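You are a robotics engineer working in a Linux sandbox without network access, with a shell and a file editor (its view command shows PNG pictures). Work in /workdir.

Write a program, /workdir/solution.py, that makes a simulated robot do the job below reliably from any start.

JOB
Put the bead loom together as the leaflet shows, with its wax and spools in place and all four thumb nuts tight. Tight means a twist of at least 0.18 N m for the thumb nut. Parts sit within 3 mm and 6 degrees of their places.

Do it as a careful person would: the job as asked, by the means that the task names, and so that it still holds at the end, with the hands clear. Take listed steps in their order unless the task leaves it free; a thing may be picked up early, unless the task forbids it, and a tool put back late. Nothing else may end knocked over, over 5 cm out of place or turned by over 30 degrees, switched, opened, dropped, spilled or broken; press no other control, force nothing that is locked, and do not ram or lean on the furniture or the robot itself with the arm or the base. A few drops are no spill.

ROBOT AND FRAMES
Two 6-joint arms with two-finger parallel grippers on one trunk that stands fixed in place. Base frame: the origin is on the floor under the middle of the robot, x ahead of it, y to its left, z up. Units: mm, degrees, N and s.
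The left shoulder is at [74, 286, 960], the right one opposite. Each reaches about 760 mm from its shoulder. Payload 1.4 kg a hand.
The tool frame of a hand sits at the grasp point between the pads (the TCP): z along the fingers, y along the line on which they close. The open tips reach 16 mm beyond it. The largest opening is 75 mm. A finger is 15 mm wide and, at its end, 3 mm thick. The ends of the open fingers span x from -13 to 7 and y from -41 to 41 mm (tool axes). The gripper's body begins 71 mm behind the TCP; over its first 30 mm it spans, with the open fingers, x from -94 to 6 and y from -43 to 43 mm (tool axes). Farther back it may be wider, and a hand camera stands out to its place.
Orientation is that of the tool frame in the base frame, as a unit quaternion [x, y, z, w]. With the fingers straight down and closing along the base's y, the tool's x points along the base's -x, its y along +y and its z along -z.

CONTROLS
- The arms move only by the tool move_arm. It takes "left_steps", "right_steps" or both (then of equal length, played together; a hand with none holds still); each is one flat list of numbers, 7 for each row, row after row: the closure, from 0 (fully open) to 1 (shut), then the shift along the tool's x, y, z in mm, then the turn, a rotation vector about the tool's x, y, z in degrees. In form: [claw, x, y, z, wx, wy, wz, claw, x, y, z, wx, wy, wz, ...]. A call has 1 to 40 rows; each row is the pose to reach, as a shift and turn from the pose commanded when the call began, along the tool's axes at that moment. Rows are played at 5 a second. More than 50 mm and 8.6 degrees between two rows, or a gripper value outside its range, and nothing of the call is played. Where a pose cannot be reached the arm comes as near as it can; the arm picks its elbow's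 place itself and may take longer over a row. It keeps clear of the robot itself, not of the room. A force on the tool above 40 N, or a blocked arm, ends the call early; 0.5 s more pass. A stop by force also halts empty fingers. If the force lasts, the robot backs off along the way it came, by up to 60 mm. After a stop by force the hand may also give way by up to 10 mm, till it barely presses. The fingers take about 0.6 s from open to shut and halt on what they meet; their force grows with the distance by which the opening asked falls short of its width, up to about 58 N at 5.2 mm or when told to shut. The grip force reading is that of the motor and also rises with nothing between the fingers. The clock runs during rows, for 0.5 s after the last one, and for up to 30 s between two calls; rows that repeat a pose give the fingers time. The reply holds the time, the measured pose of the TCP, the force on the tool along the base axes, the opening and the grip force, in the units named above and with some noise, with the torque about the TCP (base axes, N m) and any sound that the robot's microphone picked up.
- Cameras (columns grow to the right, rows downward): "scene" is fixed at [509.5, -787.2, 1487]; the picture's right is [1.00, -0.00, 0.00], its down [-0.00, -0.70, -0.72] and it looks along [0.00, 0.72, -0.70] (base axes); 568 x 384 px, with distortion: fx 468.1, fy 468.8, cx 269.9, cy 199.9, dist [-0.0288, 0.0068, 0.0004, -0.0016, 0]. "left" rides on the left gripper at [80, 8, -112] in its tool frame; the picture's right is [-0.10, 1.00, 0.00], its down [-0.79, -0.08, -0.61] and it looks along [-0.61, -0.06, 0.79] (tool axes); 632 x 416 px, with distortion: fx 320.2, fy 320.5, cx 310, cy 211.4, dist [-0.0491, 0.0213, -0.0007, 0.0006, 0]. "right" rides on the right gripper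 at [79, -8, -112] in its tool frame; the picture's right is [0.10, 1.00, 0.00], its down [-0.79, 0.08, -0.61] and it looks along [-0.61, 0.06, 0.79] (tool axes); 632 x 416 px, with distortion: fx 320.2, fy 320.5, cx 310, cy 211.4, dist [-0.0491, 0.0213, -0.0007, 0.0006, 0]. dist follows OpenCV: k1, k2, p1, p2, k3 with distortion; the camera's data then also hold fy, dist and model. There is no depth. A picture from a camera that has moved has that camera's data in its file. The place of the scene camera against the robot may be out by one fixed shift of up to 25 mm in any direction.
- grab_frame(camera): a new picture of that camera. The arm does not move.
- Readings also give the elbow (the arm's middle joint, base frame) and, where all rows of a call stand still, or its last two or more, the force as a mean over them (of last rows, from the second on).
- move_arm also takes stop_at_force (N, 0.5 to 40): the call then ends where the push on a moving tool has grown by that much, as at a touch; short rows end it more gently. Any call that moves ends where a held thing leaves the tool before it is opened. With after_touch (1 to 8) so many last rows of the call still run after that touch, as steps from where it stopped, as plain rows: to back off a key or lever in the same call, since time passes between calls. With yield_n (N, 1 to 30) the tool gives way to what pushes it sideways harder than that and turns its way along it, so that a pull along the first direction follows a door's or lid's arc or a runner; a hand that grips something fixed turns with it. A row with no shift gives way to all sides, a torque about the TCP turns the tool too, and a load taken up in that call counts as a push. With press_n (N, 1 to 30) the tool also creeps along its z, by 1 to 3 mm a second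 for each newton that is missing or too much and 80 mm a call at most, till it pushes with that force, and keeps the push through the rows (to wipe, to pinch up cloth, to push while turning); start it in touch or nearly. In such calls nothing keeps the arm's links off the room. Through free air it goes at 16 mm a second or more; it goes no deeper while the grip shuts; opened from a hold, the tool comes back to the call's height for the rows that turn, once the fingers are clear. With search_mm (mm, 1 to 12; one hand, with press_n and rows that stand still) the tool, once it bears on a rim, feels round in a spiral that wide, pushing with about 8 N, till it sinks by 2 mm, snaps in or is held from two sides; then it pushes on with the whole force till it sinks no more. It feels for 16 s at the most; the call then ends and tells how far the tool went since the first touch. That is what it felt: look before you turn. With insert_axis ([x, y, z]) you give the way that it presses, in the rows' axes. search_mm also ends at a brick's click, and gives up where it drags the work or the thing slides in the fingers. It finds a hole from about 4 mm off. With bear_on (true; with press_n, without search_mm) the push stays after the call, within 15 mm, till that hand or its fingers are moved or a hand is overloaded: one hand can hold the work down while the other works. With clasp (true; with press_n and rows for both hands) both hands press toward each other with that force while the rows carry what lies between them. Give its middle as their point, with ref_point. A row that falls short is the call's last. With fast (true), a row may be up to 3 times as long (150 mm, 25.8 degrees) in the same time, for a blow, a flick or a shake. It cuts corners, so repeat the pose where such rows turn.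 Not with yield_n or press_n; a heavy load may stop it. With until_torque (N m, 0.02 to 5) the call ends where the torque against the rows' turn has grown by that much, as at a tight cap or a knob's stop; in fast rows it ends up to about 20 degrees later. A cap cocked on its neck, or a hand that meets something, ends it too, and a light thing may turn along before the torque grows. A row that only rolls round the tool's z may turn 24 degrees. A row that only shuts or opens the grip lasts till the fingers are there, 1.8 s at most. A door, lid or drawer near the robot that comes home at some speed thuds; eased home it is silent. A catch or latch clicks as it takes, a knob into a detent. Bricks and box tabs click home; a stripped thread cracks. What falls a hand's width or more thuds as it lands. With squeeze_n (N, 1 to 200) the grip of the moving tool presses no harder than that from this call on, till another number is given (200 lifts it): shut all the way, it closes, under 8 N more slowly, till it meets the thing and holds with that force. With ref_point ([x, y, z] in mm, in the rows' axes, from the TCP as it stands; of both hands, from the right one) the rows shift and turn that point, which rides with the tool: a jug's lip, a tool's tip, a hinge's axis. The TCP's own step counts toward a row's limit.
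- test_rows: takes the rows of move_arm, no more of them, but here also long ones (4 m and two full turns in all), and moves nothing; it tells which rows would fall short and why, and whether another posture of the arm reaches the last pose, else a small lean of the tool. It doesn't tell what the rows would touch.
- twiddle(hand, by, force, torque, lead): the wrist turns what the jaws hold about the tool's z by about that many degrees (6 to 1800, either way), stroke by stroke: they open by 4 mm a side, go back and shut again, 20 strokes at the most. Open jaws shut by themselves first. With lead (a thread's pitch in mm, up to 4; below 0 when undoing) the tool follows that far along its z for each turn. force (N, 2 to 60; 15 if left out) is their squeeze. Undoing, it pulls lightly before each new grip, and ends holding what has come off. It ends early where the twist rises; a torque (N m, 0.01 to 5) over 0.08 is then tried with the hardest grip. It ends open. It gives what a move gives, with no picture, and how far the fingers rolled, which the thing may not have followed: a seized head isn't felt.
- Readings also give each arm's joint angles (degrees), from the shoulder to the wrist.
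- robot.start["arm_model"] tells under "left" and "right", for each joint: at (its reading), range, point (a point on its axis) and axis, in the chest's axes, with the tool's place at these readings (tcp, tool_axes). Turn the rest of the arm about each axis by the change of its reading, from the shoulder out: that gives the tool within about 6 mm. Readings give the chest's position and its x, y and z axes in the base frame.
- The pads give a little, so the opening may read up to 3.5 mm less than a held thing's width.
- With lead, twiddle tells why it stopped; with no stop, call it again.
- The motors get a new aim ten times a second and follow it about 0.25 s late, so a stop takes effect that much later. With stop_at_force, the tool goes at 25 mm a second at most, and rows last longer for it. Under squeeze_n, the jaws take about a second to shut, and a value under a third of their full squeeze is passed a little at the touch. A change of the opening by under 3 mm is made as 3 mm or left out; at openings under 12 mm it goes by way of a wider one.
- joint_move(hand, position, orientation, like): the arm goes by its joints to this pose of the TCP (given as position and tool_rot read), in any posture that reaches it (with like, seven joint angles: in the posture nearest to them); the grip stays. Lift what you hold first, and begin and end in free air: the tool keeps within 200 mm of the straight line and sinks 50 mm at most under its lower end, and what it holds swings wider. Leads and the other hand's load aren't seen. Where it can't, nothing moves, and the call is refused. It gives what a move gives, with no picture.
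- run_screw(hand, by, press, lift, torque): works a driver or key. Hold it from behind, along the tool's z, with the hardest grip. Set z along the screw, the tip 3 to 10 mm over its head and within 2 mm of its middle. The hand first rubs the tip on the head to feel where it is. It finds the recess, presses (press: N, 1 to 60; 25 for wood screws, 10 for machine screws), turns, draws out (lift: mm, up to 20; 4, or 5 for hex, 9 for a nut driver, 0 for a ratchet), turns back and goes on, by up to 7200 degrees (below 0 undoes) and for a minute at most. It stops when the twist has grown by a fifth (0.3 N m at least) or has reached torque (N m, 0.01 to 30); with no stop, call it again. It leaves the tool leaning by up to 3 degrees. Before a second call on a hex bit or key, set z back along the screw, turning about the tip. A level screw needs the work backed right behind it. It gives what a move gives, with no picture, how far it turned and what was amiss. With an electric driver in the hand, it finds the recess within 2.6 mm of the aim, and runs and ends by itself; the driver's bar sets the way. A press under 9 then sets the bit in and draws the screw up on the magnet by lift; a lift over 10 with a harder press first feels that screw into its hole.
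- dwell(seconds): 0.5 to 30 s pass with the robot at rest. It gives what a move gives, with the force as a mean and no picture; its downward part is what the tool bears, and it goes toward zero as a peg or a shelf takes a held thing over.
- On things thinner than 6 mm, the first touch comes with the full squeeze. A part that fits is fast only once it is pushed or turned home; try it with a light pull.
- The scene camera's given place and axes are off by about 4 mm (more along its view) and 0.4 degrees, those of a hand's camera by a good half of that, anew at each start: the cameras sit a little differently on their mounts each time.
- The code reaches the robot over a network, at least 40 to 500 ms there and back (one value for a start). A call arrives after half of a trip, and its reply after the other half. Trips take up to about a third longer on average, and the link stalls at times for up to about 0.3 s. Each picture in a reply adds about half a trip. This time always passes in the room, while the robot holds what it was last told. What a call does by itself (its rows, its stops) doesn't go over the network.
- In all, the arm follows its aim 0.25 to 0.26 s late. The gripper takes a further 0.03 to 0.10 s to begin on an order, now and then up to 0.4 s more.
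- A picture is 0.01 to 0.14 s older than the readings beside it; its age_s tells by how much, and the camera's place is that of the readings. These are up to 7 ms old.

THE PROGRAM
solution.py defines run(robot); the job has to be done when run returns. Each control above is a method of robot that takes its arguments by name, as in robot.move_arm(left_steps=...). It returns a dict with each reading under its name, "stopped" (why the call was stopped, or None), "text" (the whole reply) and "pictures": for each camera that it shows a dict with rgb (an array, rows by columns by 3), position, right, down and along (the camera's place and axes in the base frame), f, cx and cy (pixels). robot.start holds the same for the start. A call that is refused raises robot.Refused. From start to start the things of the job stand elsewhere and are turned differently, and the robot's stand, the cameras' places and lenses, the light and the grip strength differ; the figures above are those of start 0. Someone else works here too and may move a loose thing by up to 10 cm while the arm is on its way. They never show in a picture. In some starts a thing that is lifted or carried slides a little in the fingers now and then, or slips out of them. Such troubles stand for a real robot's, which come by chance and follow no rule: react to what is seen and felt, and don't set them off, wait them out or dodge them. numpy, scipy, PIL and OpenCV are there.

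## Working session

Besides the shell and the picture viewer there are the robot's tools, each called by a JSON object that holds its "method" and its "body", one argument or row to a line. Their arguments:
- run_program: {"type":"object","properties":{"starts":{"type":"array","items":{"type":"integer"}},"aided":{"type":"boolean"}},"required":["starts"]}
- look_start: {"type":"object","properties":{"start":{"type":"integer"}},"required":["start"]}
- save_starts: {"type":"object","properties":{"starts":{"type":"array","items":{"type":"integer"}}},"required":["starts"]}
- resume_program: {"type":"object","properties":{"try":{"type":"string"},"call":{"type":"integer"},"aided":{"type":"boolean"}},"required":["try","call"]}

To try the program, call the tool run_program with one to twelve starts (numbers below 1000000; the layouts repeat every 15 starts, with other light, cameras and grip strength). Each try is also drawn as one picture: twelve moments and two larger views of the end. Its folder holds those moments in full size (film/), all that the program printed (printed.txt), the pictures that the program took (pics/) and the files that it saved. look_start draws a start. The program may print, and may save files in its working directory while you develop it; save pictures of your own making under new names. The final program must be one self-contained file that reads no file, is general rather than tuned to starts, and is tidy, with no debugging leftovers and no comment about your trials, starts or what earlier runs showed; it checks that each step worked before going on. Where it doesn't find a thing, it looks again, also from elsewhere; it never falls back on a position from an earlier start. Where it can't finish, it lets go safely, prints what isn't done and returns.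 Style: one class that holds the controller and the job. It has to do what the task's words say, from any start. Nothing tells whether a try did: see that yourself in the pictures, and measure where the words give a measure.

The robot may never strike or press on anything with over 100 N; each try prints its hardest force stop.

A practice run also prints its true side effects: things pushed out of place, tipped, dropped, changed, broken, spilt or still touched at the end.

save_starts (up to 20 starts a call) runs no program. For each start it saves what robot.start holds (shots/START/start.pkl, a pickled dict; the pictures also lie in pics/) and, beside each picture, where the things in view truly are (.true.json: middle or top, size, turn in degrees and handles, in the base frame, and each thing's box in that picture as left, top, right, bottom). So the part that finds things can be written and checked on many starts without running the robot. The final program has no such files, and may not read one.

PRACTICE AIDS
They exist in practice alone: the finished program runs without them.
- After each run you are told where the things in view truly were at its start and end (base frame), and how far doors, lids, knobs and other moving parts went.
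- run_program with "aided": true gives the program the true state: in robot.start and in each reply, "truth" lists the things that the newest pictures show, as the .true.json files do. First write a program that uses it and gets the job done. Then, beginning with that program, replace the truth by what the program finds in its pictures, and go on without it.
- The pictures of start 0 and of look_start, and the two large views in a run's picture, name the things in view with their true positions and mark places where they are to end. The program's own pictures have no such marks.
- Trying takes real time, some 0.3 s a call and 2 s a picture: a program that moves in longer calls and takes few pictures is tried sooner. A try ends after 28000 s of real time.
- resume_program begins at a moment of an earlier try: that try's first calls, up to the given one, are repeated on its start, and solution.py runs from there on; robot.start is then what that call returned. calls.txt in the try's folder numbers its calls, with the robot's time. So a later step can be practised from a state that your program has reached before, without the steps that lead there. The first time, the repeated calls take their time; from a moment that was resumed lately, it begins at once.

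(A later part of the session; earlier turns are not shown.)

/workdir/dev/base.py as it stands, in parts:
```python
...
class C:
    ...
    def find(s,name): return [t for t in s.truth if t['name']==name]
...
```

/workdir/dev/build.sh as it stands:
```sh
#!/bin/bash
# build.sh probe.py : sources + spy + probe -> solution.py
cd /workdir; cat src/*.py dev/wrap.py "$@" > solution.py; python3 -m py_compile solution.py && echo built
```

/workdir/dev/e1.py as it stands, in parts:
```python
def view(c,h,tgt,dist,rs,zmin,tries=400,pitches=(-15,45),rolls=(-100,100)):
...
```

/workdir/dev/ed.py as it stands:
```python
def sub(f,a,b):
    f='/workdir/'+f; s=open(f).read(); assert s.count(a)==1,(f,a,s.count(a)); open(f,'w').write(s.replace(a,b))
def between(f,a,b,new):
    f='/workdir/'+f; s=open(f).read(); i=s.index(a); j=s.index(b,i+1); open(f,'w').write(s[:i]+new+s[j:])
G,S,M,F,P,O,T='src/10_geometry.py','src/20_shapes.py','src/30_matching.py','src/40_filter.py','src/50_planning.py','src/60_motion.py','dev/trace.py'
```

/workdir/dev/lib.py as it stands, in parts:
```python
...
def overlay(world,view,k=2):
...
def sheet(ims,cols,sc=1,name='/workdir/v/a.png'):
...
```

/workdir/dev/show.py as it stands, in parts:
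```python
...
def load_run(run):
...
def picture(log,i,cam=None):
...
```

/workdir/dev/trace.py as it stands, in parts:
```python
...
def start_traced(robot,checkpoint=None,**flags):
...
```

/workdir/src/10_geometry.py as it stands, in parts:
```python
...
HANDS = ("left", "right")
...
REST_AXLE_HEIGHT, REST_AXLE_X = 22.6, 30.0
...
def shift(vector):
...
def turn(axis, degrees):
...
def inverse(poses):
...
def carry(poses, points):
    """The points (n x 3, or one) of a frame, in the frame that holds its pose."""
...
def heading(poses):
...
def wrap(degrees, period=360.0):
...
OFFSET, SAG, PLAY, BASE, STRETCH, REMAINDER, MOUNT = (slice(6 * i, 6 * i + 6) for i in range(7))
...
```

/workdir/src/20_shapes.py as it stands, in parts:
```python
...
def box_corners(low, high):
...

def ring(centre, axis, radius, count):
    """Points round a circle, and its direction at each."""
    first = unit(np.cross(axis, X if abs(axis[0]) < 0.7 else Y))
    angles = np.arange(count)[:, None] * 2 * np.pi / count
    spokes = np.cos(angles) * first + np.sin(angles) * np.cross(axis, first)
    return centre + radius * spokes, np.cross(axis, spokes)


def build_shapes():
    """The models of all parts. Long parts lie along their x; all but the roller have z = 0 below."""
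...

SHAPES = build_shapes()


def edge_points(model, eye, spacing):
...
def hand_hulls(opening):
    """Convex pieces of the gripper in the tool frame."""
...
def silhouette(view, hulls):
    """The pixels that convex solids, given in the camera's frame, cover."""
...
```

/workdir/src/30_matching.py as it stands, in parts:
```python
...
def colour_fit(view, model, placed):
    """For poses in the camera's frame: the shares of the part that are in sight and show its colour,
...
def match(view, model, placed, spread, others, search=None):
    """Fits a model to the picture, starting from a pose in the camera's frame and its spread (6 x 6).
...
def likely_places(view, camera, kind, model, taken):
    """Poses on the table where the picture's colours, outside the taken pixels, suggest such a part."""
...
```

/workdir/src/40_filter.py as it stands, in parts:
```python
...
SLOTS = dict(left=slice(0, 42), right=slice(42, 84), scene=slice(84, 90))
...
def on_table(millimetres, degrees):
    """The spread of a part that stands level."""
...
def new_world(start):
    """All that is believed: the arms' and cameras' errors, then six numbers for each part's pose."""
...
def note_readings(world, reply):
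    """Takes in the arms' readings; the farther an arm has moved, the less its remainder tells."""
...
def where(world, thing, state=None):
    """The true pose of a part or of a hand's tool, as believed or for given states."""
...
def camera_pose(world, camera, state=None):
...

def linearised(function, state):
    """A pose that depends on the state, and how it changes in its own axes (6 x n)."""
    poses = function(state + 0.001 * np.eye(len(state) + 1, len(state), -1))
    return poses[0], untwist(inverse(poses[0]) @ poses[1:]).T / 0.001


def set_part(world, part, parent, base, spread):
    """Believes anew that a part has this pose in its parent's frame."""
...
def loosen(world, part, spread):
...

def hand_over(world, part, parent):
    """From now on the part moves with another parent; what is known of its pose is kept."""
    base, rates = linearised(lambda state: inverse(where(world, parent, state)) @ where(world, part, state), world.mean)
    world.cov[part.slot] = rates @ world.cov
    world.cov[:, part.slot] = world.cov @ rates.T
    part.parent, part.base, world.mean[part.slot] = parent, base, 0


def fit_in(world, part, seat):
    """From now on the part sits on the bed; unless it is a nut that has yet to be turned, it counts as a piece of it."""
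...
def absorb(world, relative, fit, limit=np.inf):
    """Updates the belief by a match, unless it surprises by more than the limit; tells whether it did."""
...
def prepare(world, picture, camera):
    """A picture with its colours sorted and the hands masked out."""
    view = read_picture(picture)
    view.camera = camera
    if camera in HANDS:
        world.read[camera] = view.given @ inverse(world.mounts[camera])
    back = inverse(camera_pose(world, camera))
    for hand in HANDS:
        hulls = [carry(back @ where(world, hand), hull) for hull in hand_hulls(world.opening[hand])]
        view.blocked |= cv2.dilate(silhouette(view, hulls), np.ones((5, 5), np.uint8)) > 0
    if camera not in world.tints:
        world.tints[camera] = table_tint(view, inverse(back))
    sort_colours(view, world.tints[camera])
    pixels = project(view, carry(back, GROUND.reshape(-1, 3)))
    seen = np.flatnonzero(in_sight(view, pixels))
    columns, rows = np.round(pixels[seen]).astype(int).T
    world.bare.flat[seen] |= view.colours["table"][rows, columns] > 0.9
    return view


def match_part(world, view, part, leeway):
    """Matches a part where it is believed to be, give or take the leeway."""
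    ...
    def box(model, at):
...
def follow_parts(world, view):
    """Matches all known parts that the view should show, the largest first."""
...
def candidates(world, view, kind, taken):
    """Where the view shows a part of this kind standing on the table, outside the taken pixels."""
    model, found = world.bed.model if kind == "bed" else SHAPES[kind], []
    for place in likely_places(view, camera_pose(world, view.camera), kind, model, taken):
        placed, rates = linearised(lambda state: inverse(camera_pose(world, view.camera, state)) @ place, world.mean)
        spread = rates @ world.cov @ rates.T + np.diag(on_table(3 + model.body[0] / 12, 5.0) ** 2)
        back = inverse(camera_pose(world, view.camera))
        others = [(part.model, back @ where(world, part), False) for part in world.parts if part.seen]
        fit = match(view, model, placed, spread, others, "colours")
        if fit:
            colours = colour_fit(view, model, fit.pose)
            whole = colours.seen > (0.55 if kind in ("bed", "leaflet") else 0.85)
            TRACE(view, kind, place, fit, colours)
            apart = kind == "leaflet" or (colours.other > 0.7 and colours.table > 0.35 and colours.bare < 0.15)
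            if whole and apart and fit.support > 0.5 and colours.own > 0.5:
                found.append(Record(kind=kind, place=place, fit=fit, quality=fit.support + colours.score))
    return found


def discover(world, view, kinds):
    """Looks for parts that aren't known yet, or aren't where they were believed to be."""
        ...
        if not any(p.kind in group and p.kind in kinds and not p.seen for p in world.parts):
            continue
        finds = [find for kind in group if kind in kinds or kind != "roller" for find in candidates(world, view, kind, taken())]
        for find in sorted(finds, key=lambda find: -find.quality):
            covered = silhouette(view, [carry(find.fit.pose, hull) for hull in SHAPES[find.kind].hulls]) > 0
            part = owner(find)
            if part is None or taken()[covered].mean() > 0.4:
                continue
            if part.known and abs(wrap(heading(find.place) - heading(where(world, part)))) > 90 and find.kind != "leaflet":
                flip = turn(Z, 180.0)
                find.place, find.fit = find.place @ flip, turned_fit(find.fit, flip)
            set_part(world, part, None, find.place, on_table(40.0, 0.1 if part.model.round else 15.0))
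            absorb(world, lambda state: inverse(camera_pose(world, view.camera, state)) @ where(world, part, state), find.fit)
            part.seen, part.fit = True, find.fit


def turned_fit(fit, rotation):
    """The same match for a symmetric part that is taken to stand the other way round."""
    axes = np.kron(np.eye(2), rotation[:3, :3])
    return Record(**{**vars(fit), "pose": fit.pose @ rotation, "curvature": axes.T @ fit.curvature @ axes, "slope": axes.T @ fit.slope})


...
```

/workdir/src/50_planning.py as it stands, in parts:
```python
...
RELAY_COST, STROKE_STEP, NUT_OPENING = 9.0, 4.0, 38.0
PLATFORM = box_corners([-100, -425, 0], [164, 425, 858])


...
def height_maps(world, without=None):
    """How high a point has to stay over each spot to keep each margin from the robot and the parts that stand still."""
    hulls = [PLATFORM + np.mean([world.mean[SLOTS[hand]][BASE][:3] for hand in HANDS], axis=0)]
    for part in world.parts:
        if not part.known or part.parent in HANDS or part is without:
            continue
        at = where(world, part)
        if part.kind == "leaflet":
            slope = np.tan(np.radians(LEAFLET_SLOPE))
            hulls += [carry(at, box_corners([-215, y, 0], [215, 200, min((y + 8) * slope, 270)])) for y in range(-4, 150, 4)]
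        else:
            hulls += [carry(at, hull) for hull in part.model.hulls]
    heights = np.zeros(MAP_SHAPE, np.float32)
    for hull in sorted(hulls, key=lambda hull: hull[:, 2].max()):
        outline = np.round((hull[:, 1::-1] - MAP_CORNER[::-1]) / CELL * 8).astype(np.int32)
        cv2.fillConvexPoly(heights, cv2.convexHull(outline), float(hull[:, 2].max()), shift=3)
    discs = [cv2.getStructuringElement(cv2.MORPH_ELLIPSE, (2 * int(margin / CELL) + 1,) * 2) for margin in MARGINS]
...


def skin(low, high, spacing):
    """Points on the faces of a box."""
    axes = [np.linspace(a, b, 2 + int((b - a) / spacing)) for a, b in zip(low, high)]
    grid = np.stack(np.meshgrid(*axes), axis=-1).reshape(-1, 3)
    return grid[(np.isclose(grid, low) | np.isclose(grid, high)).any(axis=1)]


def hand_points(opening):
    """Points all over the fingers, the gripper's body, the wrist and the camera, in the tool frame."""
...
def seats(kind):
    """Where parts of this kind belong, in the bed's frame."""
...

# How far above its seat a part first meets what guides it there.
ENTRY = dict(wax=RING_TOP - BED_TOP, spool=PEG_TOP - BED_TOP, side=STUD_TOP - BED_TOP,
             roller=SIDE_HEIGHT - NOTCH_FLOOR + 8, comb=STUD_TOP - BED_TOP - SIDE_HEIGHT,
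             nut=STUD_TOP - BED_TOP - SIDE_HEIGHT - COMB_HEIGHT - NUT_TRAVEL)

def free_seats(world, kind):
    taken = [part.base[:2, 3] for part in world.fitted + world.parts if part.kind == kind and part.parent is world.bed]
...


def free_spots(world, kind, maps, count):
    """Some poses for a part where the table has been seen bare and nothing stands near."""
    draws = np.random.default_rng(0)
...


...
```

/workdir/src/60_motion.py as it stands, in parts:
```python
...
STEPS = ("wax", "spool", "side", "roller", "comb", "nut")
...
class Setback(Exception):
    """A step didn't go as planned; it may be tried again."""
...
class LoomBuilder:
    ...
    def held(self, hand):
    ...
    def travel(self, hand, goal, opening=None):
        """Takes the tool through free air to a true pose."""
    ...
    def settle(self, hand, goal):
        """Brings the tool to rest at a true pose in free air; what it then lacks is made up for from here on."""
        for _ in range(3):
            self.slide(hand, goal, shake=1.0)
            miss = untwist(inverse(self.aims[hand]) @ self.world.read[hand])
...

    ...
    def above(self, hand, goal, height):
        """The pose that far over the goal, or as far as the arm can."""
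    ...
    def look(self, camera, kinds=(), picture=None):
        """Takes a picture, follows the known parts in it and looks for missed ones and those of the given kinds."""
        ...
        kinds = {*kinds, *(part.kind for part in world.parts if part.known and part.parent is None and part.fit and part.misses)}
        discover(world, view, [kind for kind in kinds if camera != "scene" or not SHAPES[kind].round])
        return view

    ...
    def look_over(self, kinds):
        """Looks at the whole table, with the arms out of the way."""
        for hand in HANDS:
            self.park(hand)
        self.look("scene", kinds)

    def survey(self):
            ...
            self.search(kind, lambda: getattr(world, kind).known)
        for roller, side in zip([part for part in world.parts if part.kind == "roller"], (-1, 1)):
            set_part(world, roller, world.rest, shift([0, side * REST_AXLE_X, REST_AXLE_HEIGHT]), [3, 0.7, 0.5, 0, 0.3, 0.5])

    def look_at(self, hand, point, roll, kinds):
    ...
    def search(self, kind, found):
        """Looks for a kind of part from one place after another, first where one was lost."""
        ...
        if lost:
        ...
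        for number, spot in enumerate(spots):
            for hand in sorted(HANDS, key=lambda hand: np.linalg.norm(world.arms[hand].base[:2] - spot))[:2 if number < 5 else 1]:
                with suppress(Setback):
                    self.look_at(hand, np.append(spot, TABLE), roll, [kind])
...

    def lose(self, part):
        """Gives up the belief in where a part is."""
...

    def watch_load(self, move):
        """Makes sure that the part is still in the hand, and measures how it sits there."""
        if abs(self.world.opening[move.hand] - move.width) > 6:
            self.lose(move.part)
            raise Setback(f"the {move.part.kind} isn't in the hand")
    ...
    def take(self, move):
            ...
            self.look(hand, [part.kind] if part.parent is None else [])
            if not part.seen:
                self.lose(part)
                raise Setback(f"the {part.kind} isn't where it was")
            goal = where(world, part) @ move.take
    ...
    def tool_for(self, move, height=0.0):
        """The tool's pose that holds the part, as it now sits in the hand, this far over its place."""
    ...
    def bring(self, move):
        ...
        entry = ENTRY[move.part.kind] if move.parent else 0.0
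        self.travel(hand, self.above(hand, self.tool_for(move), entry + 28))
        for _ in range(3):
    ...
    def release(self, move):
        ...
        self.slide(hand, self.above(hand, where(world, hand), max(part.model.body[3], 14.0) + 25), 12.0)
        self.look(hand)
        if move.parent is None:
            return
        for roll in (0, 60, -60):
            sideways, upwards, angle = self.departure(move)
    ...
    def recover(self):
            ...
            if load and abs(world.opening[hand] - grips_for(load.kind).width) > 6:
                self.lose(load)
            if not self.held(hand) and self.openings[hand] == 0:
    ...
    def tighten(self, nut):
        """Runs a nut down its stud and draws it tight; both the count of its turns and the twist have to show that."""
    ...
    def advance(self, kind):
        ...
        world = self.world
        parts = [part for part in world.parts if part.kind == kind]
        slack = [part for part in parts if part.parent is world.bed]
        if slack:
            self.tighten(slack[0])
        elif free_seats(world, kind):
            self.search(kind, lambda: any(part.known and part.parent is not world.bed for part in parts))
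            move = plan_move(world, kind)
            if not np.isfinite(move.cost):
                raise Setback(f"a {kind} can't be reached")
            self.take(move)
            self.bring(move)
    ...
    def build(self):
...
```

View /workdir/v/a.png

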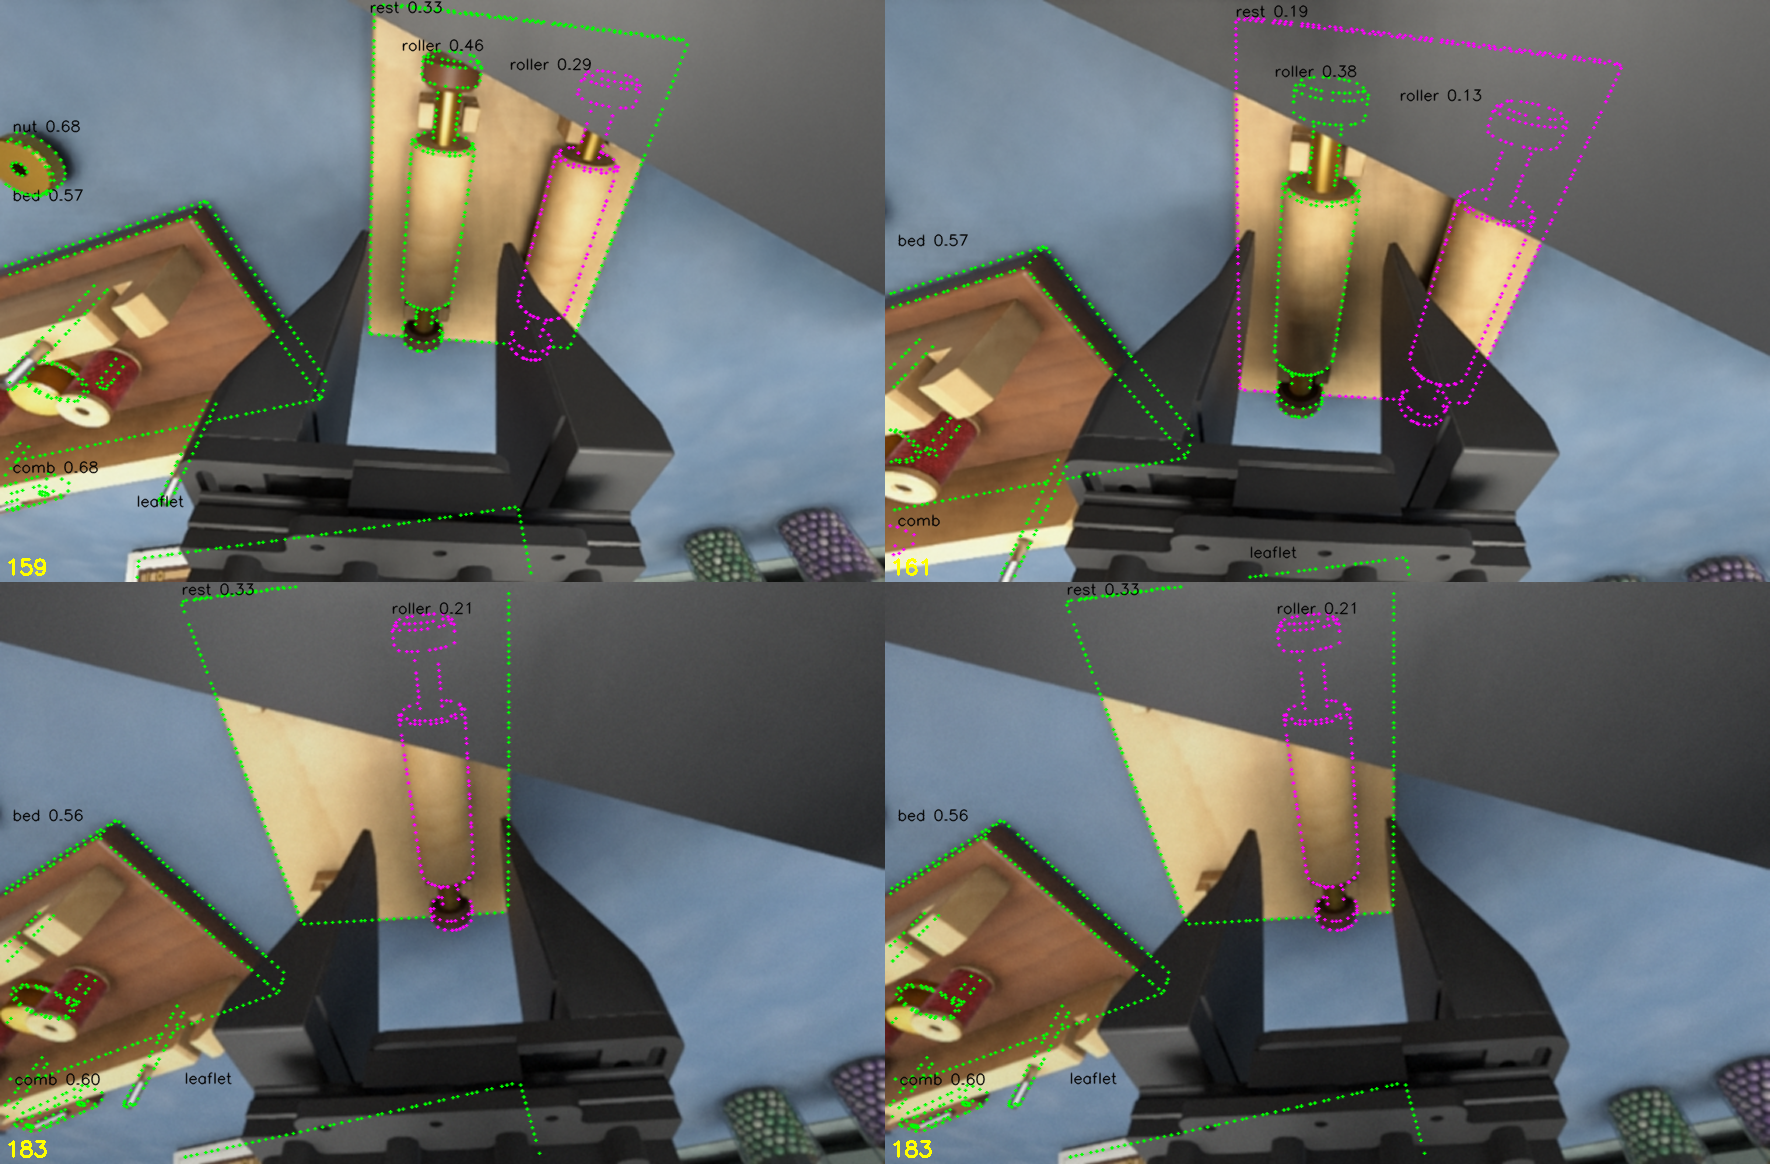

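```bash
cd /workdir && cut -c1-200 runs/020_start0/printed.txt | awk '/^\[(10[0-9]|11[0-9]|12[0-4]|14[0-9]|15[0-3]|7[89]|8[0-8]) /' | grep -v "  load"; cat dev/k8.py
```

```text
[79 142s]       down shake 0.0 [ 0.6  2.2 27.6] a0.3 F [0.7, 0.0, 0.5] ([477.0, -66.0, 806.0], 0.0, 2)
[80 143s]       down shake 0.0 [-0.2  0.1 24. ] a0.3 F [1.6, -0.6, 2.2] ([475.0, -67.0, 803.0], 0.0, 2)
[81 144s]       down shake 0.0 [-0.1  0.2 21.1] a0.3 F [-2.1, -1.8, 0.3] ([475.0, -67.0, 799.0], 0.0, 2)
[82 145s]       down shake 0.0 [ 0.4  1.3 19.5] a0.7 F [7.0, 3.5, -1.3] ([476.0, -67.0, 797.0], 0.0, 1)
[83 146s]       down shake 0.0 [-0.1  1.6 17.9] a0.8 F [4.2, 2.2, -0.1] ([476.0, -67.0, 796.0], 0.0, 1)
[84 147s]       down shake 0.0 [2.2 0.9 7.9] a0.7 F [-6.7, -3.1, 1.0] ([476.0, -67.0, 786.0], 0.0, 1)
[85 149s]       down shake 0.0 [0.4 1.7 0.2] a0.5 F [1.4, 0.8, -1.4] ([476.0, -67.0, 778.0], 0.0, 1)
[88 152s]   released bed68 sid77 sid71 com76 com78 nut59 ([476.0, -67.0, 778.0], 0.0, 0) bed [([443.0, -31.0, 784.0], -47.0, 0)]
[88 152s] CHECKPOINT side
[88 152s] TAKE side left cost 1.4 lean 14 grip [-27.   0.  39.] askew [0. 0.] at [506. 104. 740.] -> seat [  0. -50.] true ([507.0, 104.0, 763.0], 126.0, 0)
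[103 185s]       settled in 3 F [-1.4, 0.2, -2.3]
[105 187s]       down shake 0.0 [ 1.6  0.3 79.2] a0.5 F [-2.3, 0.6, -1.3] ([407.0, -65.0, 862.0], 133.0, 1)
[106 190s]       down shake 0.8833333333333334 [-0.4  0.6 73.4] a0.1 F [-2.0, 1.3, -2.7] ([405.0, -64.0, 856.0], 133.0, 1)
[108 192s]       down shake 0.0 [ 1.3  0.6 73.7] a0.6 F [2.6, -4.3, -0.4] ([407.0, -65.0, 855.0], 133.0, 1)
[109 194s]       down shake 0.8833333333333334 [-0.   0.  69.3] a0.4 F [-3.9, 2.5, -3.8] ([407.0, -64.0, 851.0], 133.0, 1)
[111 196s]       down shake 0.0 [ 0.7  0.3 67.4] a0.4 F [2.5, -2.0, 0.9] ([407.0, -64.0, 850.0], 133.0, 1)
[112 198s]       down shake 0.8833333333333334 [-0.4  0.8 60.4] a0.2 F [-6.6, 6.3, -1.9] ([406.0, -65.0, 843.0], 133.0, 1)
[114 201s]       down shake 0.0 [ 0.5  0.3 51.8] a0.5 F [-1.5, 1.0, -1.6] ([406.0, -65.0, 834.0], 133.0, 1)
[115 202s]       down shake 0.0 [ 0.5  0.9 44.5] a0.6 F [-0.2, -0.9, -1.0] ([406.0, -65.0, 826.0], 133.0, 1)
[116 204s]       down shake 0.0 [ 0.7  0.  36.9] a0.5 F [-0.1, 0.8, -0.8] ([407.0, -65.0, 819.0], 133.0, 1)
[117 205s]       down shake 0.0 [ 0.3  0.2 28.6] a0.4 F [0.9, -0.6, -1.0] ([406.0, -65.0, 810.0], 133.0, 1)
[118 206s]       down shake 0.0 [ 0.8  0.  20.5] a0.4 F [0.3, -0.1, -0.5] ([407.0, -65.0, 803.0], 133.0, 1)
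[119 208s]       down shake 0.0 [ 0.9 -1.  11.8] a0.4 F [2.8, -2.5, 0.2] ([407.0, -65.0, 794.0], 133.0, 1)
[120 209s]       down shake 0.0 [ 0.7 -0.6  3.4] a0.4 F [0.0, -0.7, -0.1] ([407.0, -65.0, 786.0], 133.0, 1)
[121 210s]       down shake 0.0 [ 0.7 -0.6  0.9] a0.4 F [1.6, -1.5, -0.4] ([407.0, -65.0, 783.0], 133.0, 1)
[124 214s]   released bed64 com75 nut67 nut68 ([406.0, -65.0, 781.0], 133.0, 0) bed [([443.0, -31.0, 784.0], -47.0, 0)]
[124 214s] CHECKPOINT side
[124 214s] TAKE side left cost 1.5 lean 20 grip [-28.   0.  39.] askew [0. 0.] at [541. 190. 740.] -> seat [ 0. 50.] true ([540.0, 189.0, 763.0], -46.0, 0)
[141 244s]       down shake 0.0 [ 2.1  0.2 72.2] a0.3 F [5.6, -3.0, 0.1] ([480.0, 3.0, 853.0], -47.0, 0)
[142 245s]       down shake 0.0 [ 0.5  0.3 67.4] a0.1 F [-0.2, 0.1, -0.4] ([479.0, 3.0, 849.0], -47.0, 0)
[143 246s]       down shake 0.0 [ 0.4  0.1 63.4] a0.1 F [0.4, 0.5, 1.6] ([479.0, 3.0, 845.0], -47.0, 0)
[144 248s]       down shake 0.0 [ 0.6 -0.8 53.6] a0.4 F [4.8, -2.3, -0.8] ([479.0, 3.0, 835.0], -47.0, 0)
[145 249s]       down shake 0.0 [ 0.9 -1.  44.4] a0.4 F [-3.1, 2.9, -0.6] ([479.0, 3.0, 826.0], -47.0, 0)
[146 250s]       down shake 0.0 [ 0.2 -0.2 35.2] a0.3 F [0.0, -0.9, -0.5] ([479.0, 3.0, 816.0], -47.0, 0)
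[147 252s]       down shake 0.0 [ 0.8 -0.5 26.7] a0.4 F [-0.2, 0.5, -0.1] ([479.0, 3.0, 808.0], -47.0, 0)
[148 253s]       down shake 0.0 [ 1.  -0.8 17. ] a0.4 F [-0.2, 0.1, -0.8] ([479.0, 3.0, 799.0], -47.0, 0)
[149 254s]       down shake 0.0 [ 1.4 -0.9  7.8] a0.4 F [0.0, 0.8, -0.5] ([479.0, 3.0, 790.0], -47.0, 0)
[150 255s]       down shake 0.0 [ 1.7 -0.3  2.2] a0.4 F [0.1, 0.1, 0.4] ([480.0, 2.0, 784.0], -47.0, 0)
[151 256s]       down shake 0.0 [ 1.7 -0.3  2.4] a0.4 F [0.6, 1.0, -1.9] ([480.0, 2.0, 784.0], -47.0, 0)
[152 258s]       down shake 0.8833333333333334 [ 0.6 -0.2  0.3] a0.6 F [4.3, -3.3, -1.0] ([479.0, 3.0, 781.0], -47.0, 0)
"""replay 018 from a checkpoint with the joined model"""
from show import *
d,log,bel,n0=load_run('018'); ck=int(sys.argv[1]); b=pickle.load(open(f'{d}/ck_{ck}.pkl','rb')); w=b['world']; w.fitted=[]
def TRACE(*a):
    if a[0]=='align': print('        align %.2f -> %.2f'%a[1:3],a[3].round(1),a[4])
import lib; lib.TRACE=TRACE
for p in w.parts: p.model=SHAPES[p.kind]
for p in list(w.parts):
    if p.parent is w.bed: fit_in(w,p,p.base@shift(-6*Z) if p.kind=='nut' else p.base)
ims=[]; held=None
for i in range(ck+1,int(sys.argv[2])):
    n,k,r=log[i-n0]
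    if n!='grab_frame':
        note_readings(w,r)
        if k.get('squeeze_n') and held is None:
            T=where(w,'right'); held=min([p for p in w.parts if p.kind=='nut'],key=lambda p:np.linalg.norm(where(w,p)[:3,3]-T[:3,3])); set_part(w,held,'right',inverse(T)@where(w,held),[1,.5,1,1.5,1,1])
        continue
    t=time.time(); v=prepare(w,picture(log,i-n0),k['camera']); loosen(w,w.bed,on_table(.5,.2)); follow_parts(w,v)
    tr=[t_['centre'] for t_ in r['truth'] if t_['name']=='thumb nut' and t_['centre'][2]>829]
    print(i,'bed',w.bed.fit and (round(w.bed.fit.support,2),w.bed.fit.count),held and (inverse(where(w,w.bed))@where(w,held))[:3,3].round(1),tr,'%.1fs'%(time.time()-t))
    if i in (511,518): ims.append(overlay(w,v)[:540,260:940])
if ims: sheet(ims,2)
```

```bash
cd /workdir/dev && cat > /tmp/e.py <<'EOF'
from ed import *
SK='''def skin(low, high, spacing):
    """Points on the faces of a box."""
    axes = [np.linspace(a, b, 2 + int((b - a) / spacing)) for a, b in zip(low, high)]
    grid = np.stack(np.meshgrid(*axes), axis=-1).reshape(-1, 3)
    return grid[(np.isclose(grid, low) | np.isclose(grid, high)).any(axis=1)]


'''
sub(P,SK,'')
sub(S,'def ring(centre',SK+'def ring(centre')
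sub(P,'PLATFORM = box_corners([-100, -425, 0], [164, 425, 858])\n','')
sub(S,'SHAPES = build_shapes()\n','SHAPES = build_shapes()\nPLATFORM_TOP = skin([-100, -425, 858], [164, 425, 858], 12)\n')
sub(P,'''    hulls = [PLATFORM + np.mean([world.mean[SLOTS[hand]][BASE][:3] for hand in HANDS], axis=0)]
''','''    hulls = [platform(world)]
''')
sub(F,'''def linearised(function''','''def platform(world):
    """Points all over the top of the platform on which the arms stand."""
    return PLATFORM_TOP + np.mean([world.mean[SLOTS[hand]][BASE][:3] for hand in HANDS], axis=0)


def linearised(function''')
sub(F,'''    for hand in HANDS:
        hulls = [carry(back @ where(world, hand), hull) for hull in hand_hulls(world.opening[hand])]
        view.blocked |= cv2.dilate(silhouette(view, hulls), np.ones((5, 5), np.uint8)) > 0
''','''    hulls = [carry(back @ where(world, hand), hull) for hand in HANDS for hull in hand_hulls(world.opening[hand])]
    view.blocked = cv2.dilate(silhouette(view, hulls + [carry(back, platform(world))]), np.ones((5, 5), np.uint8)) > 0
''')
sub(F,'"""A picture with its colours sorted and the hands masked out."""','"""A picture with its colours sorted, and the hands and their platform masked out."""')
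EOF
PYTHONPATH=. python3 /tmp/e.py; cat > k9.py <<'EOF'
"""replay looks of a run from a checkpoint (no grips)"""
from show import *
import lib
d,log,bel,n0=load_run(sys.argv[1]); ck=int(sys.argv[2]); b=pickle.load(open(f'{d}/ck_{ck}.pkl','rb')); w=b['world']
def TRACE(*a):
    if a[0]=='align': print('        align %.2f -> %.2f'%a[1:3],a[3].round(1),a[4])
lib.TRACE=TRACE
ims=[]
for i in range(ck+1,int(sys.argv[3])+1):
    n,k,r=log[i-n0]
    if n!='grab_frame': note_readings(w,r); continue
    t=time.time(); v=prepare(w,picture(log,i-n0),k['camera']); follow_parts(w,v)
    print(i,[(p.kind,round(p.fit.support,2),p.fit.count,p.seen,p.misses,round(colour_fit(v,p.model,p.fit.pose).seen,2),round(colour_fit(v,p.model,p.fit.pose).own,2)) for p in w.parts if p.fit],'%.1fs'%(time.time()-t))
    v.rgb=v.rgb.copy(); v.rgb[v.blocked,2]=160; ims.append(overlay(w,v,1.4))
sheet(ims[-4:],2)
EOF
python3 k9.py 020 156 162; cp ../v/a.png ../v/b.png; python3 k9.py 020 180 184; python3 -c "
import cv2,numpy as np
a,b=cv2.imread('/workdir/v/a.png'),cv2.imread('/workdir/v/b.png'); cv2.imwrite('/workdir/v/a.png',np.vstack([b,a]))"
```

```text
        align 0.41 -> 0.58 [ 1.4  0.5  1.5 -0.   0.3 -0.1] 565
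159 [('bed', np.float64(0.57), 708, True, 0, np.float32(0.41), np.float32(1.0)), ('rest', np.float64(0.81), 112, True, 0, np.float32(0.45), np.float32(0.97)), ('comb', np.float64(0.68), 21, True, 0, np.float32(0.59), np.float32(0.12)), ('roller', np.float64(0.48), 116, True, 0, np.float32(0.64), np.float32(1.0)), ('roller', np.float64(0.49), 261, True, 0, np.float32(1.0), np.float32(1.0)), ('nut', np.float64(0.68), 86, True, 0, np.float32(0.79), np.float32(1.0))] 0.9s
        align 0.50 -> 0.53 [ 0.5 -0.7 -0.7  0.1  0.  -0.1] 411
161 [('bed', np.float64(0.57), 558, True, 0, np.float32(0.32), np.float32(0.93)), ('rest', np.float64(0.79), 82, True, 0, np.float32(0.36), np.float32(0.9)), ('roller', np.float64(0.45), 69, True, 0, np.float32(0.36), np.float32(1.0)), ('roller', np.float64(0.52), 252, True, 0, np.float32(1.0), np.float32(0.99))] 0.7s
        align 0.38 -> 0.57 [-2.  -3.8  0.8  0.4  0.   0.1] 450
183 [('bed', np.float64(0.56), 697, True, 0, np.float32(0.5), np.float32(1.0)), ('rest', np.float64(0.74), 87, True, 0, np.float32(0.36), np.float32(0.96)), ('comb', np.float64(0.61), 69, True, 0, np.float32(1.0), np.float32(0.6)), ('roller', np.float64(0.45), 147, True, 0, np.float32(0.73), np.float32(0.97))] 0.7s
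```

View /workdir/v/a.png

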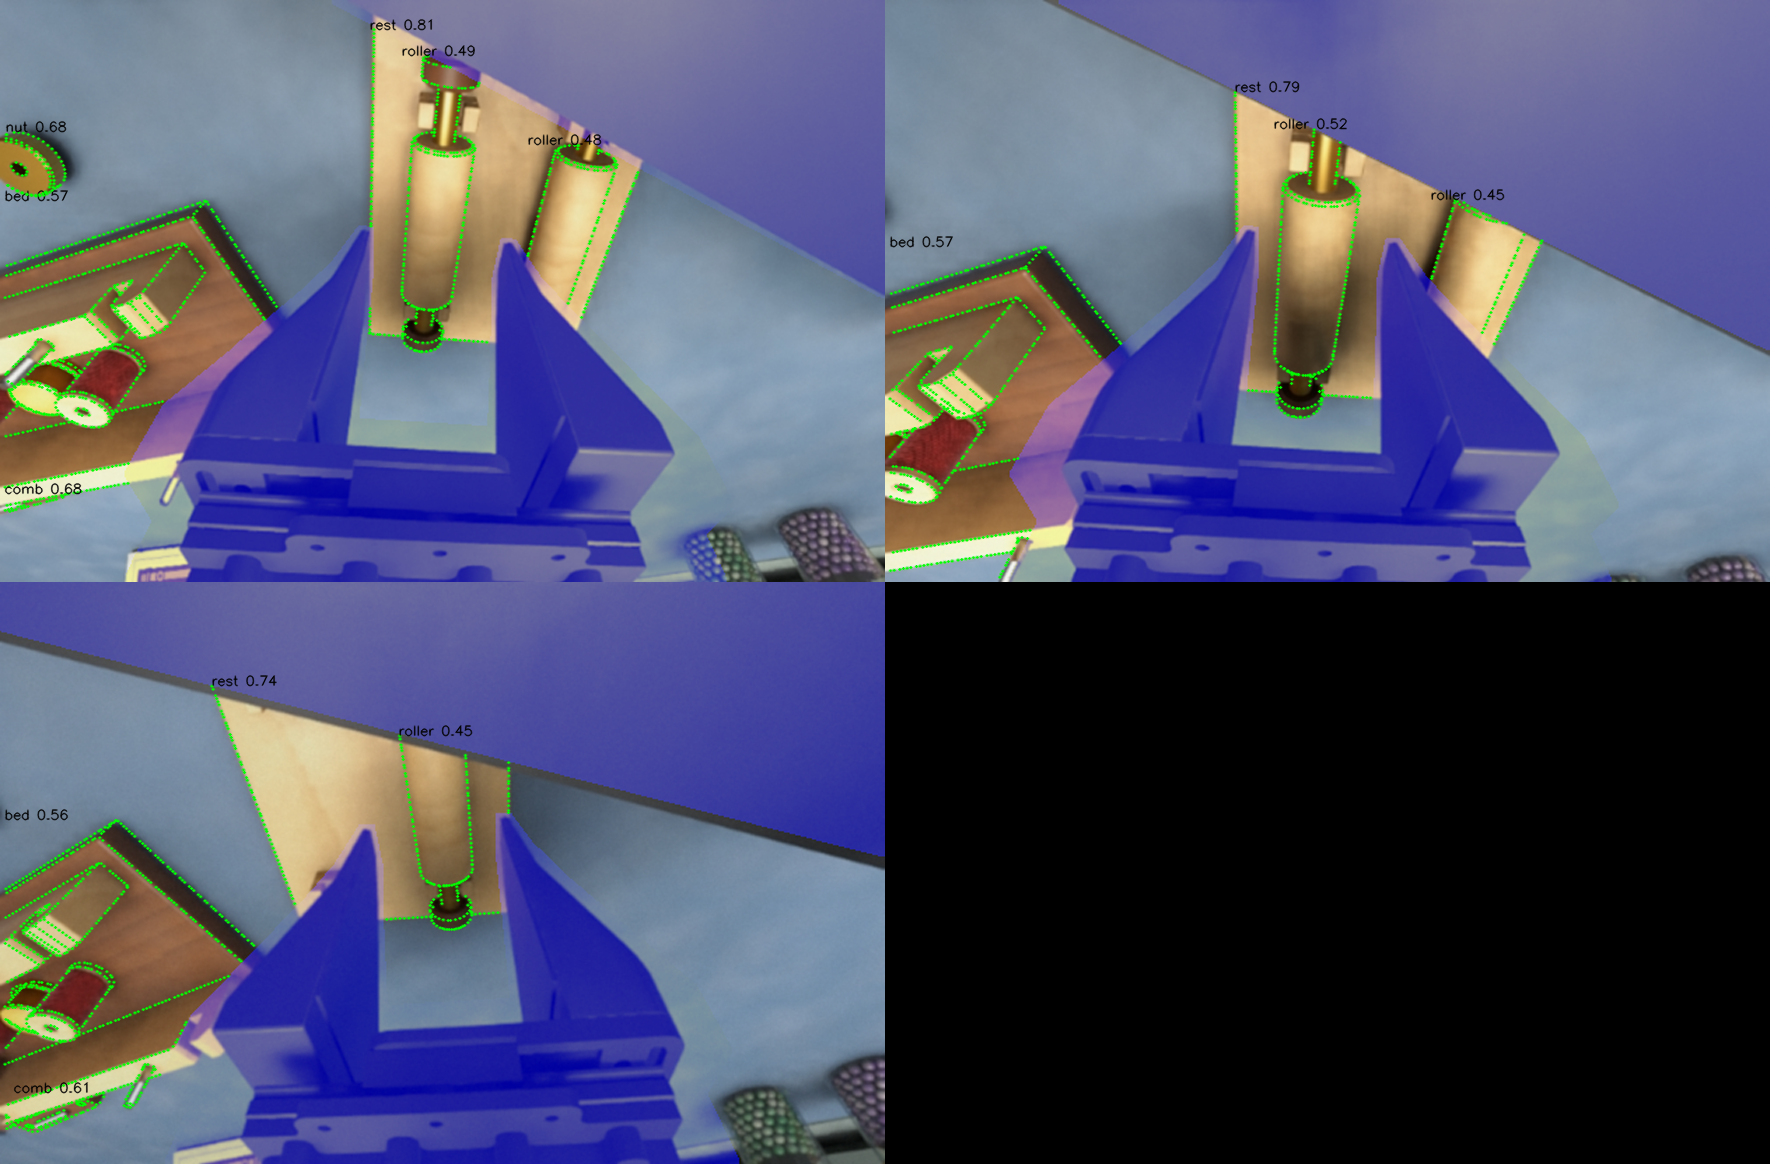

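```bash
cd /workdir/dev && cat > k10.py <<'EOF'
from show import *
d,log,bel,n0=load_run('015'); out={}
w=new_world(log[0][2]); tints={}
for i in sorted(bel)[8:200:2]:
    cam,C,parts=bel[i]
    if cam=='scene': continue
    r=log[i][2]; note_readings(w,r); v=prepare(w,picture(log,i,cam),cam); back=inverse(C)
    bed=[P for k,P,*_ in parts if k=='bed'][0]
    for kind in ENTRY:
        for seat in seats(kind):
            dist=[(np.linalg.norm((P-bed@seat)[:3,3]),j) for j,(k,P,*_) in enumerate(parts) if k==kind]; dd,j=min(dist)
            if 3<dd<60: continue
            others=[(SHAPES[k],back@P,False) for n,(k,P,*_) in enumerate(parts) if not(n==j and dd<=3) and k!='leaflet']
            fit=match(v,SHAPES[kind],back@bed@seat,np.diag(np.square([1.5,1.5,1,.5,.5,.5])),others)
            if fit:
                c=colour_fit(v,SHAPES[kind],fit.pose)
                if c.seen>.7: out.setdefault((kind,dd<=3),[]).append((fit.support,c.own,fit.count))
for k in sorted(out):
    a=np.array(out[k]); big=a[a[:,2]>=40]
    print(k,len(a),len(big),'support pct',np.percentile(big[:,0],[0,10,50,90,100]),'own',np.percentile(big[:,1],[0,10,50,90,100]),'accepted',((big[:,0]>.5)&(big[:,1]>.5)).mean().round(2))
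EOF
time python3 k10.py
```

```text
Traceback (most recent call last):
  File "/workdir/dev/k10.py", line 7, in <module>
    r=log[i][2]; note_readings(w,r); v=prepare(w,picture(log,i,cam),cam); back=inverse(C)
                 ~~~~~~~~~~~~~^^^^^
  File "/workdir/solution.py", line 683, in note_readings
    world.read[hand], world.opening[hand] = read, reply[hand + "_grip_width"]
                                   ^^^^^^^^^^^^^^^^^^^^^^^^^
KeyError: 'left_tool_rot'

real	0m0.659s
user	0m0.665s
sys	0m0.173s
```

```bash
cd /workdir/dev && sed -i 's/r=log\[i\]\[2\]; note_readings/r=[x[2] for x in log[:i] if x[0]!="grab_frame"][-1]; note_readings/' k10.py && time python3 k10.py
```

```text
('comb', np.False_) 17 17 support pct [0.06 0.07 0.09 0.26 0.3 ] own [0.   0.02 0.28 0.62 0.66] accepted 0.0
('comb', np.True_) 9 9 support pct [0.61 0.61 0.65 0.68 0.71] own [0.55 0.56 0.66 0.89 0.94] accepted 1.0
('nut', np.False_) 79 78 support pct [0.02 0.04 0.14 0.28 0.45] own [0.   0.   0.05 0.39 0.95] accepted 0.0
('nut', np.True_) 9 9 support pct [0.57 0.63 0.66 0.7  0.73] own [0.77 0.79 0.92 0.99 0.99] accepted 1.0
('roller', np.False_) 10 10 support pct [0.07 0.09 0.23 0.37 0.44] own [0.   0.16 0.41 0.56 0.63] accepted 0.0
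('roller', np.True_) 26 26 support pct [0.47 0.52 0.62 0.7  0.8 ] own [0.34 0.6  1.   1.   1.  ] accepted 0.92
('side', np.True_) 15 15 support pct [0.61 0.62 0.66 0.73 0.75] own [0.63 0.67 0.83 0.97 1.  ] accepted 1.0
('spool', np.False_) 10 10 support pct [0.02 0.02 0.03 0.05 0.08] own [0.04 0.04 0.05 0.1  0.12] accepted 0.0
('spool', np.True_) 53 52 support pct [0.56 0.65 0.69 0.75 0.79] own [0.75 0.87 0.95 1.   1.  ] accepted 1.0
('wax', np.True_) 28 26 support pct [0.58 0.62 0.68 0.71 0.72] own [0.57 0.67 0.92 0.98 0.99] accepted 1.0
real	0m17.090s
user	0m17.126s
sys	0m0.180s
```

```bash
cd /workdir/dev && cat > /tmp/e.py <<'EOF'
from ed import *
# seats move to the filter's neighbourhood
sub(F,'''    for place in likely_places(view, camera_pose(world, view.camera), kind, model, taken):
''','''    for place in likely_places(view, camera_pose(world, view.camera), kind, model, taken):
        if kind in ("bed", "rest") and abs(wrap(heading(place) - heading(where(world, getattr(world, kind))))) > 90:
            place = place @ turn(Z, 180.0)
''')
sub(F,'''            if part.known and abs(wrap(heading(find.place) - heading(where(world, part)))) > 90 and find.kind != "leaflet":
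                flip = turn(Z, 180.0)
                find.place, find.fit = find.place @ flip, turned_fit(find.fit, flip)
''','')
between(F,'def turned_fit(','def TRACE','''def recheck(world, view, part):
    """Looks whether a lost part sits on one of its seats or, if it is a roller, still on the rest."""
    places, last = [(world.bed, seat) for seat in free_seats(world, part.kind)], where(world, part)
    if part.kind == "roller":
        places += [(world.rest, slot) for slot in vacant(world, "roller", world.rest, REST_SLOTS)]
    for parent, place in places:
        set_part(world, part, parent, place, [3.0 if parent is world.rest else 1.0, 1.0, 0.7, 0.3, 0.5, 0.5])
        relative, fit = match_part(world, view, part, np.zeros(6))
        colours = fit and colour_fit(view, part.model, fit.pose)
        if fit and fit.count > 40 and fit.support > (0.42 if parent is world.rest else 0.5) and colours.own > 0.5 and colours.seen > 0.6:
            absorb(world, relative, fit)
            return fit_in(world, part, place) if parent is world.bed else None
    lose(world, part, last)


''')
sub(F,'''def hand_over(''','''def lose(world, part, last=None):
    """Gives up the belief in where a part is; its last place is kept as a hint."""
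    set_part(world, part, None, where(world, part) if last is None else last, np.zeros(6))
    part.known, part.seen, part.misses = False, False, 1


def hand_over(''')
between(O,'    def lose(self, part):','    def watch_load','''    def confirm_bed(self):
        """Tells whether the last picture showed the bed where it should be; if not, finds it anew."""
        bed = self.world.bed
        if not bed.fit or bed.fit.count < 80 or bed.fit.support > 0.36:
            return True
        lose(self.world, bed)
        self.look_over(["bed"])
        self.search("bed", lambda: bed.known)
        return False

''')
s=open('/workdir/'+O).read().replace('self.lose(move.part)','lose(self.world, move.part)').replace('self.lose(part)','lose(world, part)').replace('self.lose(load)','lose(world, load)'); open('/workdir/'+O,'w').write(s)
sub(O,'''            if not part.seen:
                lose(world, part)
''','''            if part.misses:
                lose(world, part)
''')
sub(O,'''        discover(world, view, [kind for kind in kinds if camera != "scene" or not SHAPES[kind].round])
''','''        kinds = [kind for kind in kinds if camera != "scene" or not SHAPES[kind].round]
        discover(world, view, kinds)
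        for part in world.parts:
            if part.kind in kinds and part.kind in STEPS and part.misses and not part.known:
                recheck(world, view, part)
''')
sub(O,'''        for roller, side in zip([part for part in world.parts if part.kind == "roller"], (-1, 1)):
            set_part(world, roller, world.rest, shift([0, side * REST_AXLE_X, REST_AXLE_HEIGHT]), [3, 0.7, 0.5, 0, 0.3, 0.5])
''','''        for roller, slot in zip([part for part in world.parts if part.kind == "roller"], REST_SLOTS):
            set_part(world, roller, world.rest, slot, [3, 0.7, 0.5, 0, 0.3, 0.5])
''')
between(P,'def free_seats(','def free_spots','''def vacant(world, kind, parent, places):
    taken = [part.base[:2, 3] for part in world.fitted + world.parts if part.kind == kind and part.parent is parent]
    return [place for place in places if all(np.linalg.norm(place[:2, 3] - other) > 10 for other in taken)]


def free_seats(world, kind):
    return vacant(world, kind, world.bed, seats(kind))


''')
sub(P,'# How far above its seat','REST_SLOTS = [shift([0, side * REST_AXLE_X, REST_AXLE_HEIGHT]) for side in (-1, 1)]\n# How far above its seat')
between(O,'''        self.travel(hand, self.above(hand, self.tool_for(move), entry + 28))''','''            for _ in range(3):
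                self.settle''','''        for _ in range(4):
            hover = self.above(hand, self.tool_for(move), entry + 28)
            if np.linalg.norm((hover - where(world, hand))[:2, 3]) > 10:
                self.travel(hand, hover)
            loosen(world, world.bed, on_table(1.0, 0.3))
            self.watch_load(move)
            if not self.confirm_bed() or np.linalg.norm((self.tool_for(move) - hover)[:2, 3]) > 25:
                continue
''')
sub(O,'''        self.look(hand)
        self.settle(hand, self.above(hand, where(world, nut) @ plan.tools[0], 14))''','''        self.look(hand)
        if not self.confirm_bed():
            raise Setback("the bed stands elsewhere")
        self.settle(hand, self.above(hand, where(world, nut) @ plan.tools[0], 14))''')
sub(O,'''            for hand in sorted(HANDS, key=lambda hand: np.linalg.norm(world.arms[hand].base[:2] - spot))[:2 if number < 5 else 1]:
''','''            empty = [hand for hand in HANDS if not self.held(hand)]
            for hand in sorted(empty, key=lambda hand: np.linalg.norm(world.arms[hand].base[:2] - spot))[:2 if number < 5 else 1]:
''')
sub(O,'''        parts = [part for part in world.parts if part.kind == kind]
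        slack = [part for part in parts if part.parent is world.bed]
        if slack:
            self.tighten(slack[0])
        elif free_seats(world, kind):
            self.search(kind, lambda: any(part.known and part.parent is not world.bed for part in parts))
            move''','''        parts = [part for part in world.parts if part.kind == kind]
        slack = [part for part in parts if part.parent is world.bed]
        if not world.bed.known:
            self.search("bed", lambda: world.bed.known)
        elif slack:
            self.tighten(slack[0])
        elif parts and not any(part.known for part in parts):
            self.search(kind, lambda: any(part.known for part in parts))
        elif parts:
            move''')
EOF
PYTHONPATH=. python3 /tmp/e.py; cat > resume.py <<'EOF'
def main(robot): start_traced(robot,'/workdir/runs/020_start0/ck_180.pkl',skip_turning=True).build()
EOF
cd .. && dev/build.sh dev/trace.py dev/resume.py; grep -n "def search" -A22 src/60_motion.py | head -30
```

```text
built
171:    def search(self, kind, found):
172-        """Looks for a kind of part from one place after another, first where one was lost."""
173-        if found():
174-            return
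175-        world, roll = self.world, (0, 50, -50)[self.searches[kind] % 3]
176-        lost = [where(world, part)[:2, 3] for part in world.parts if part.kind == kind and not part.known and part.misses]
177-        spots = [np.array([x, y]) for x in (300.0, 470.0, 640.0) for y in (-90, 90, -270, 270, -450, 450)]
178-        if lost:
179-            spots = lost + sorted(spots, key=lambda spot: np.linalg.norm(spot - lost[0]))
180-        for number, spot in enumerate(spots):
181-            empty = [hand for hand in HANDS if not self.held(hand)]
182-            for hand in sorted(empty, key=lambda hand: np.linalg.norm(world.arms[hand].base[:2] - spot))[:2 if number < 5 else 1]:
183-                with suppress(Setback):
184-                    self.look_at(hand, np.append(spot, TABLE), roll, [kind])
185-                if found():
186-                    return
187-        self.searches[kind] += 1
188-        self.look_over([kind])
189-        if not found():
190-            raise (Setback if self.searches[kind] < 3 else Deadlock)(f"a {kind} can't be found")
191-
192-    def confirm_bed(self):
193-        """Tells whether the last picture showed the bed where it should be; if not, finds it anew."""
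```

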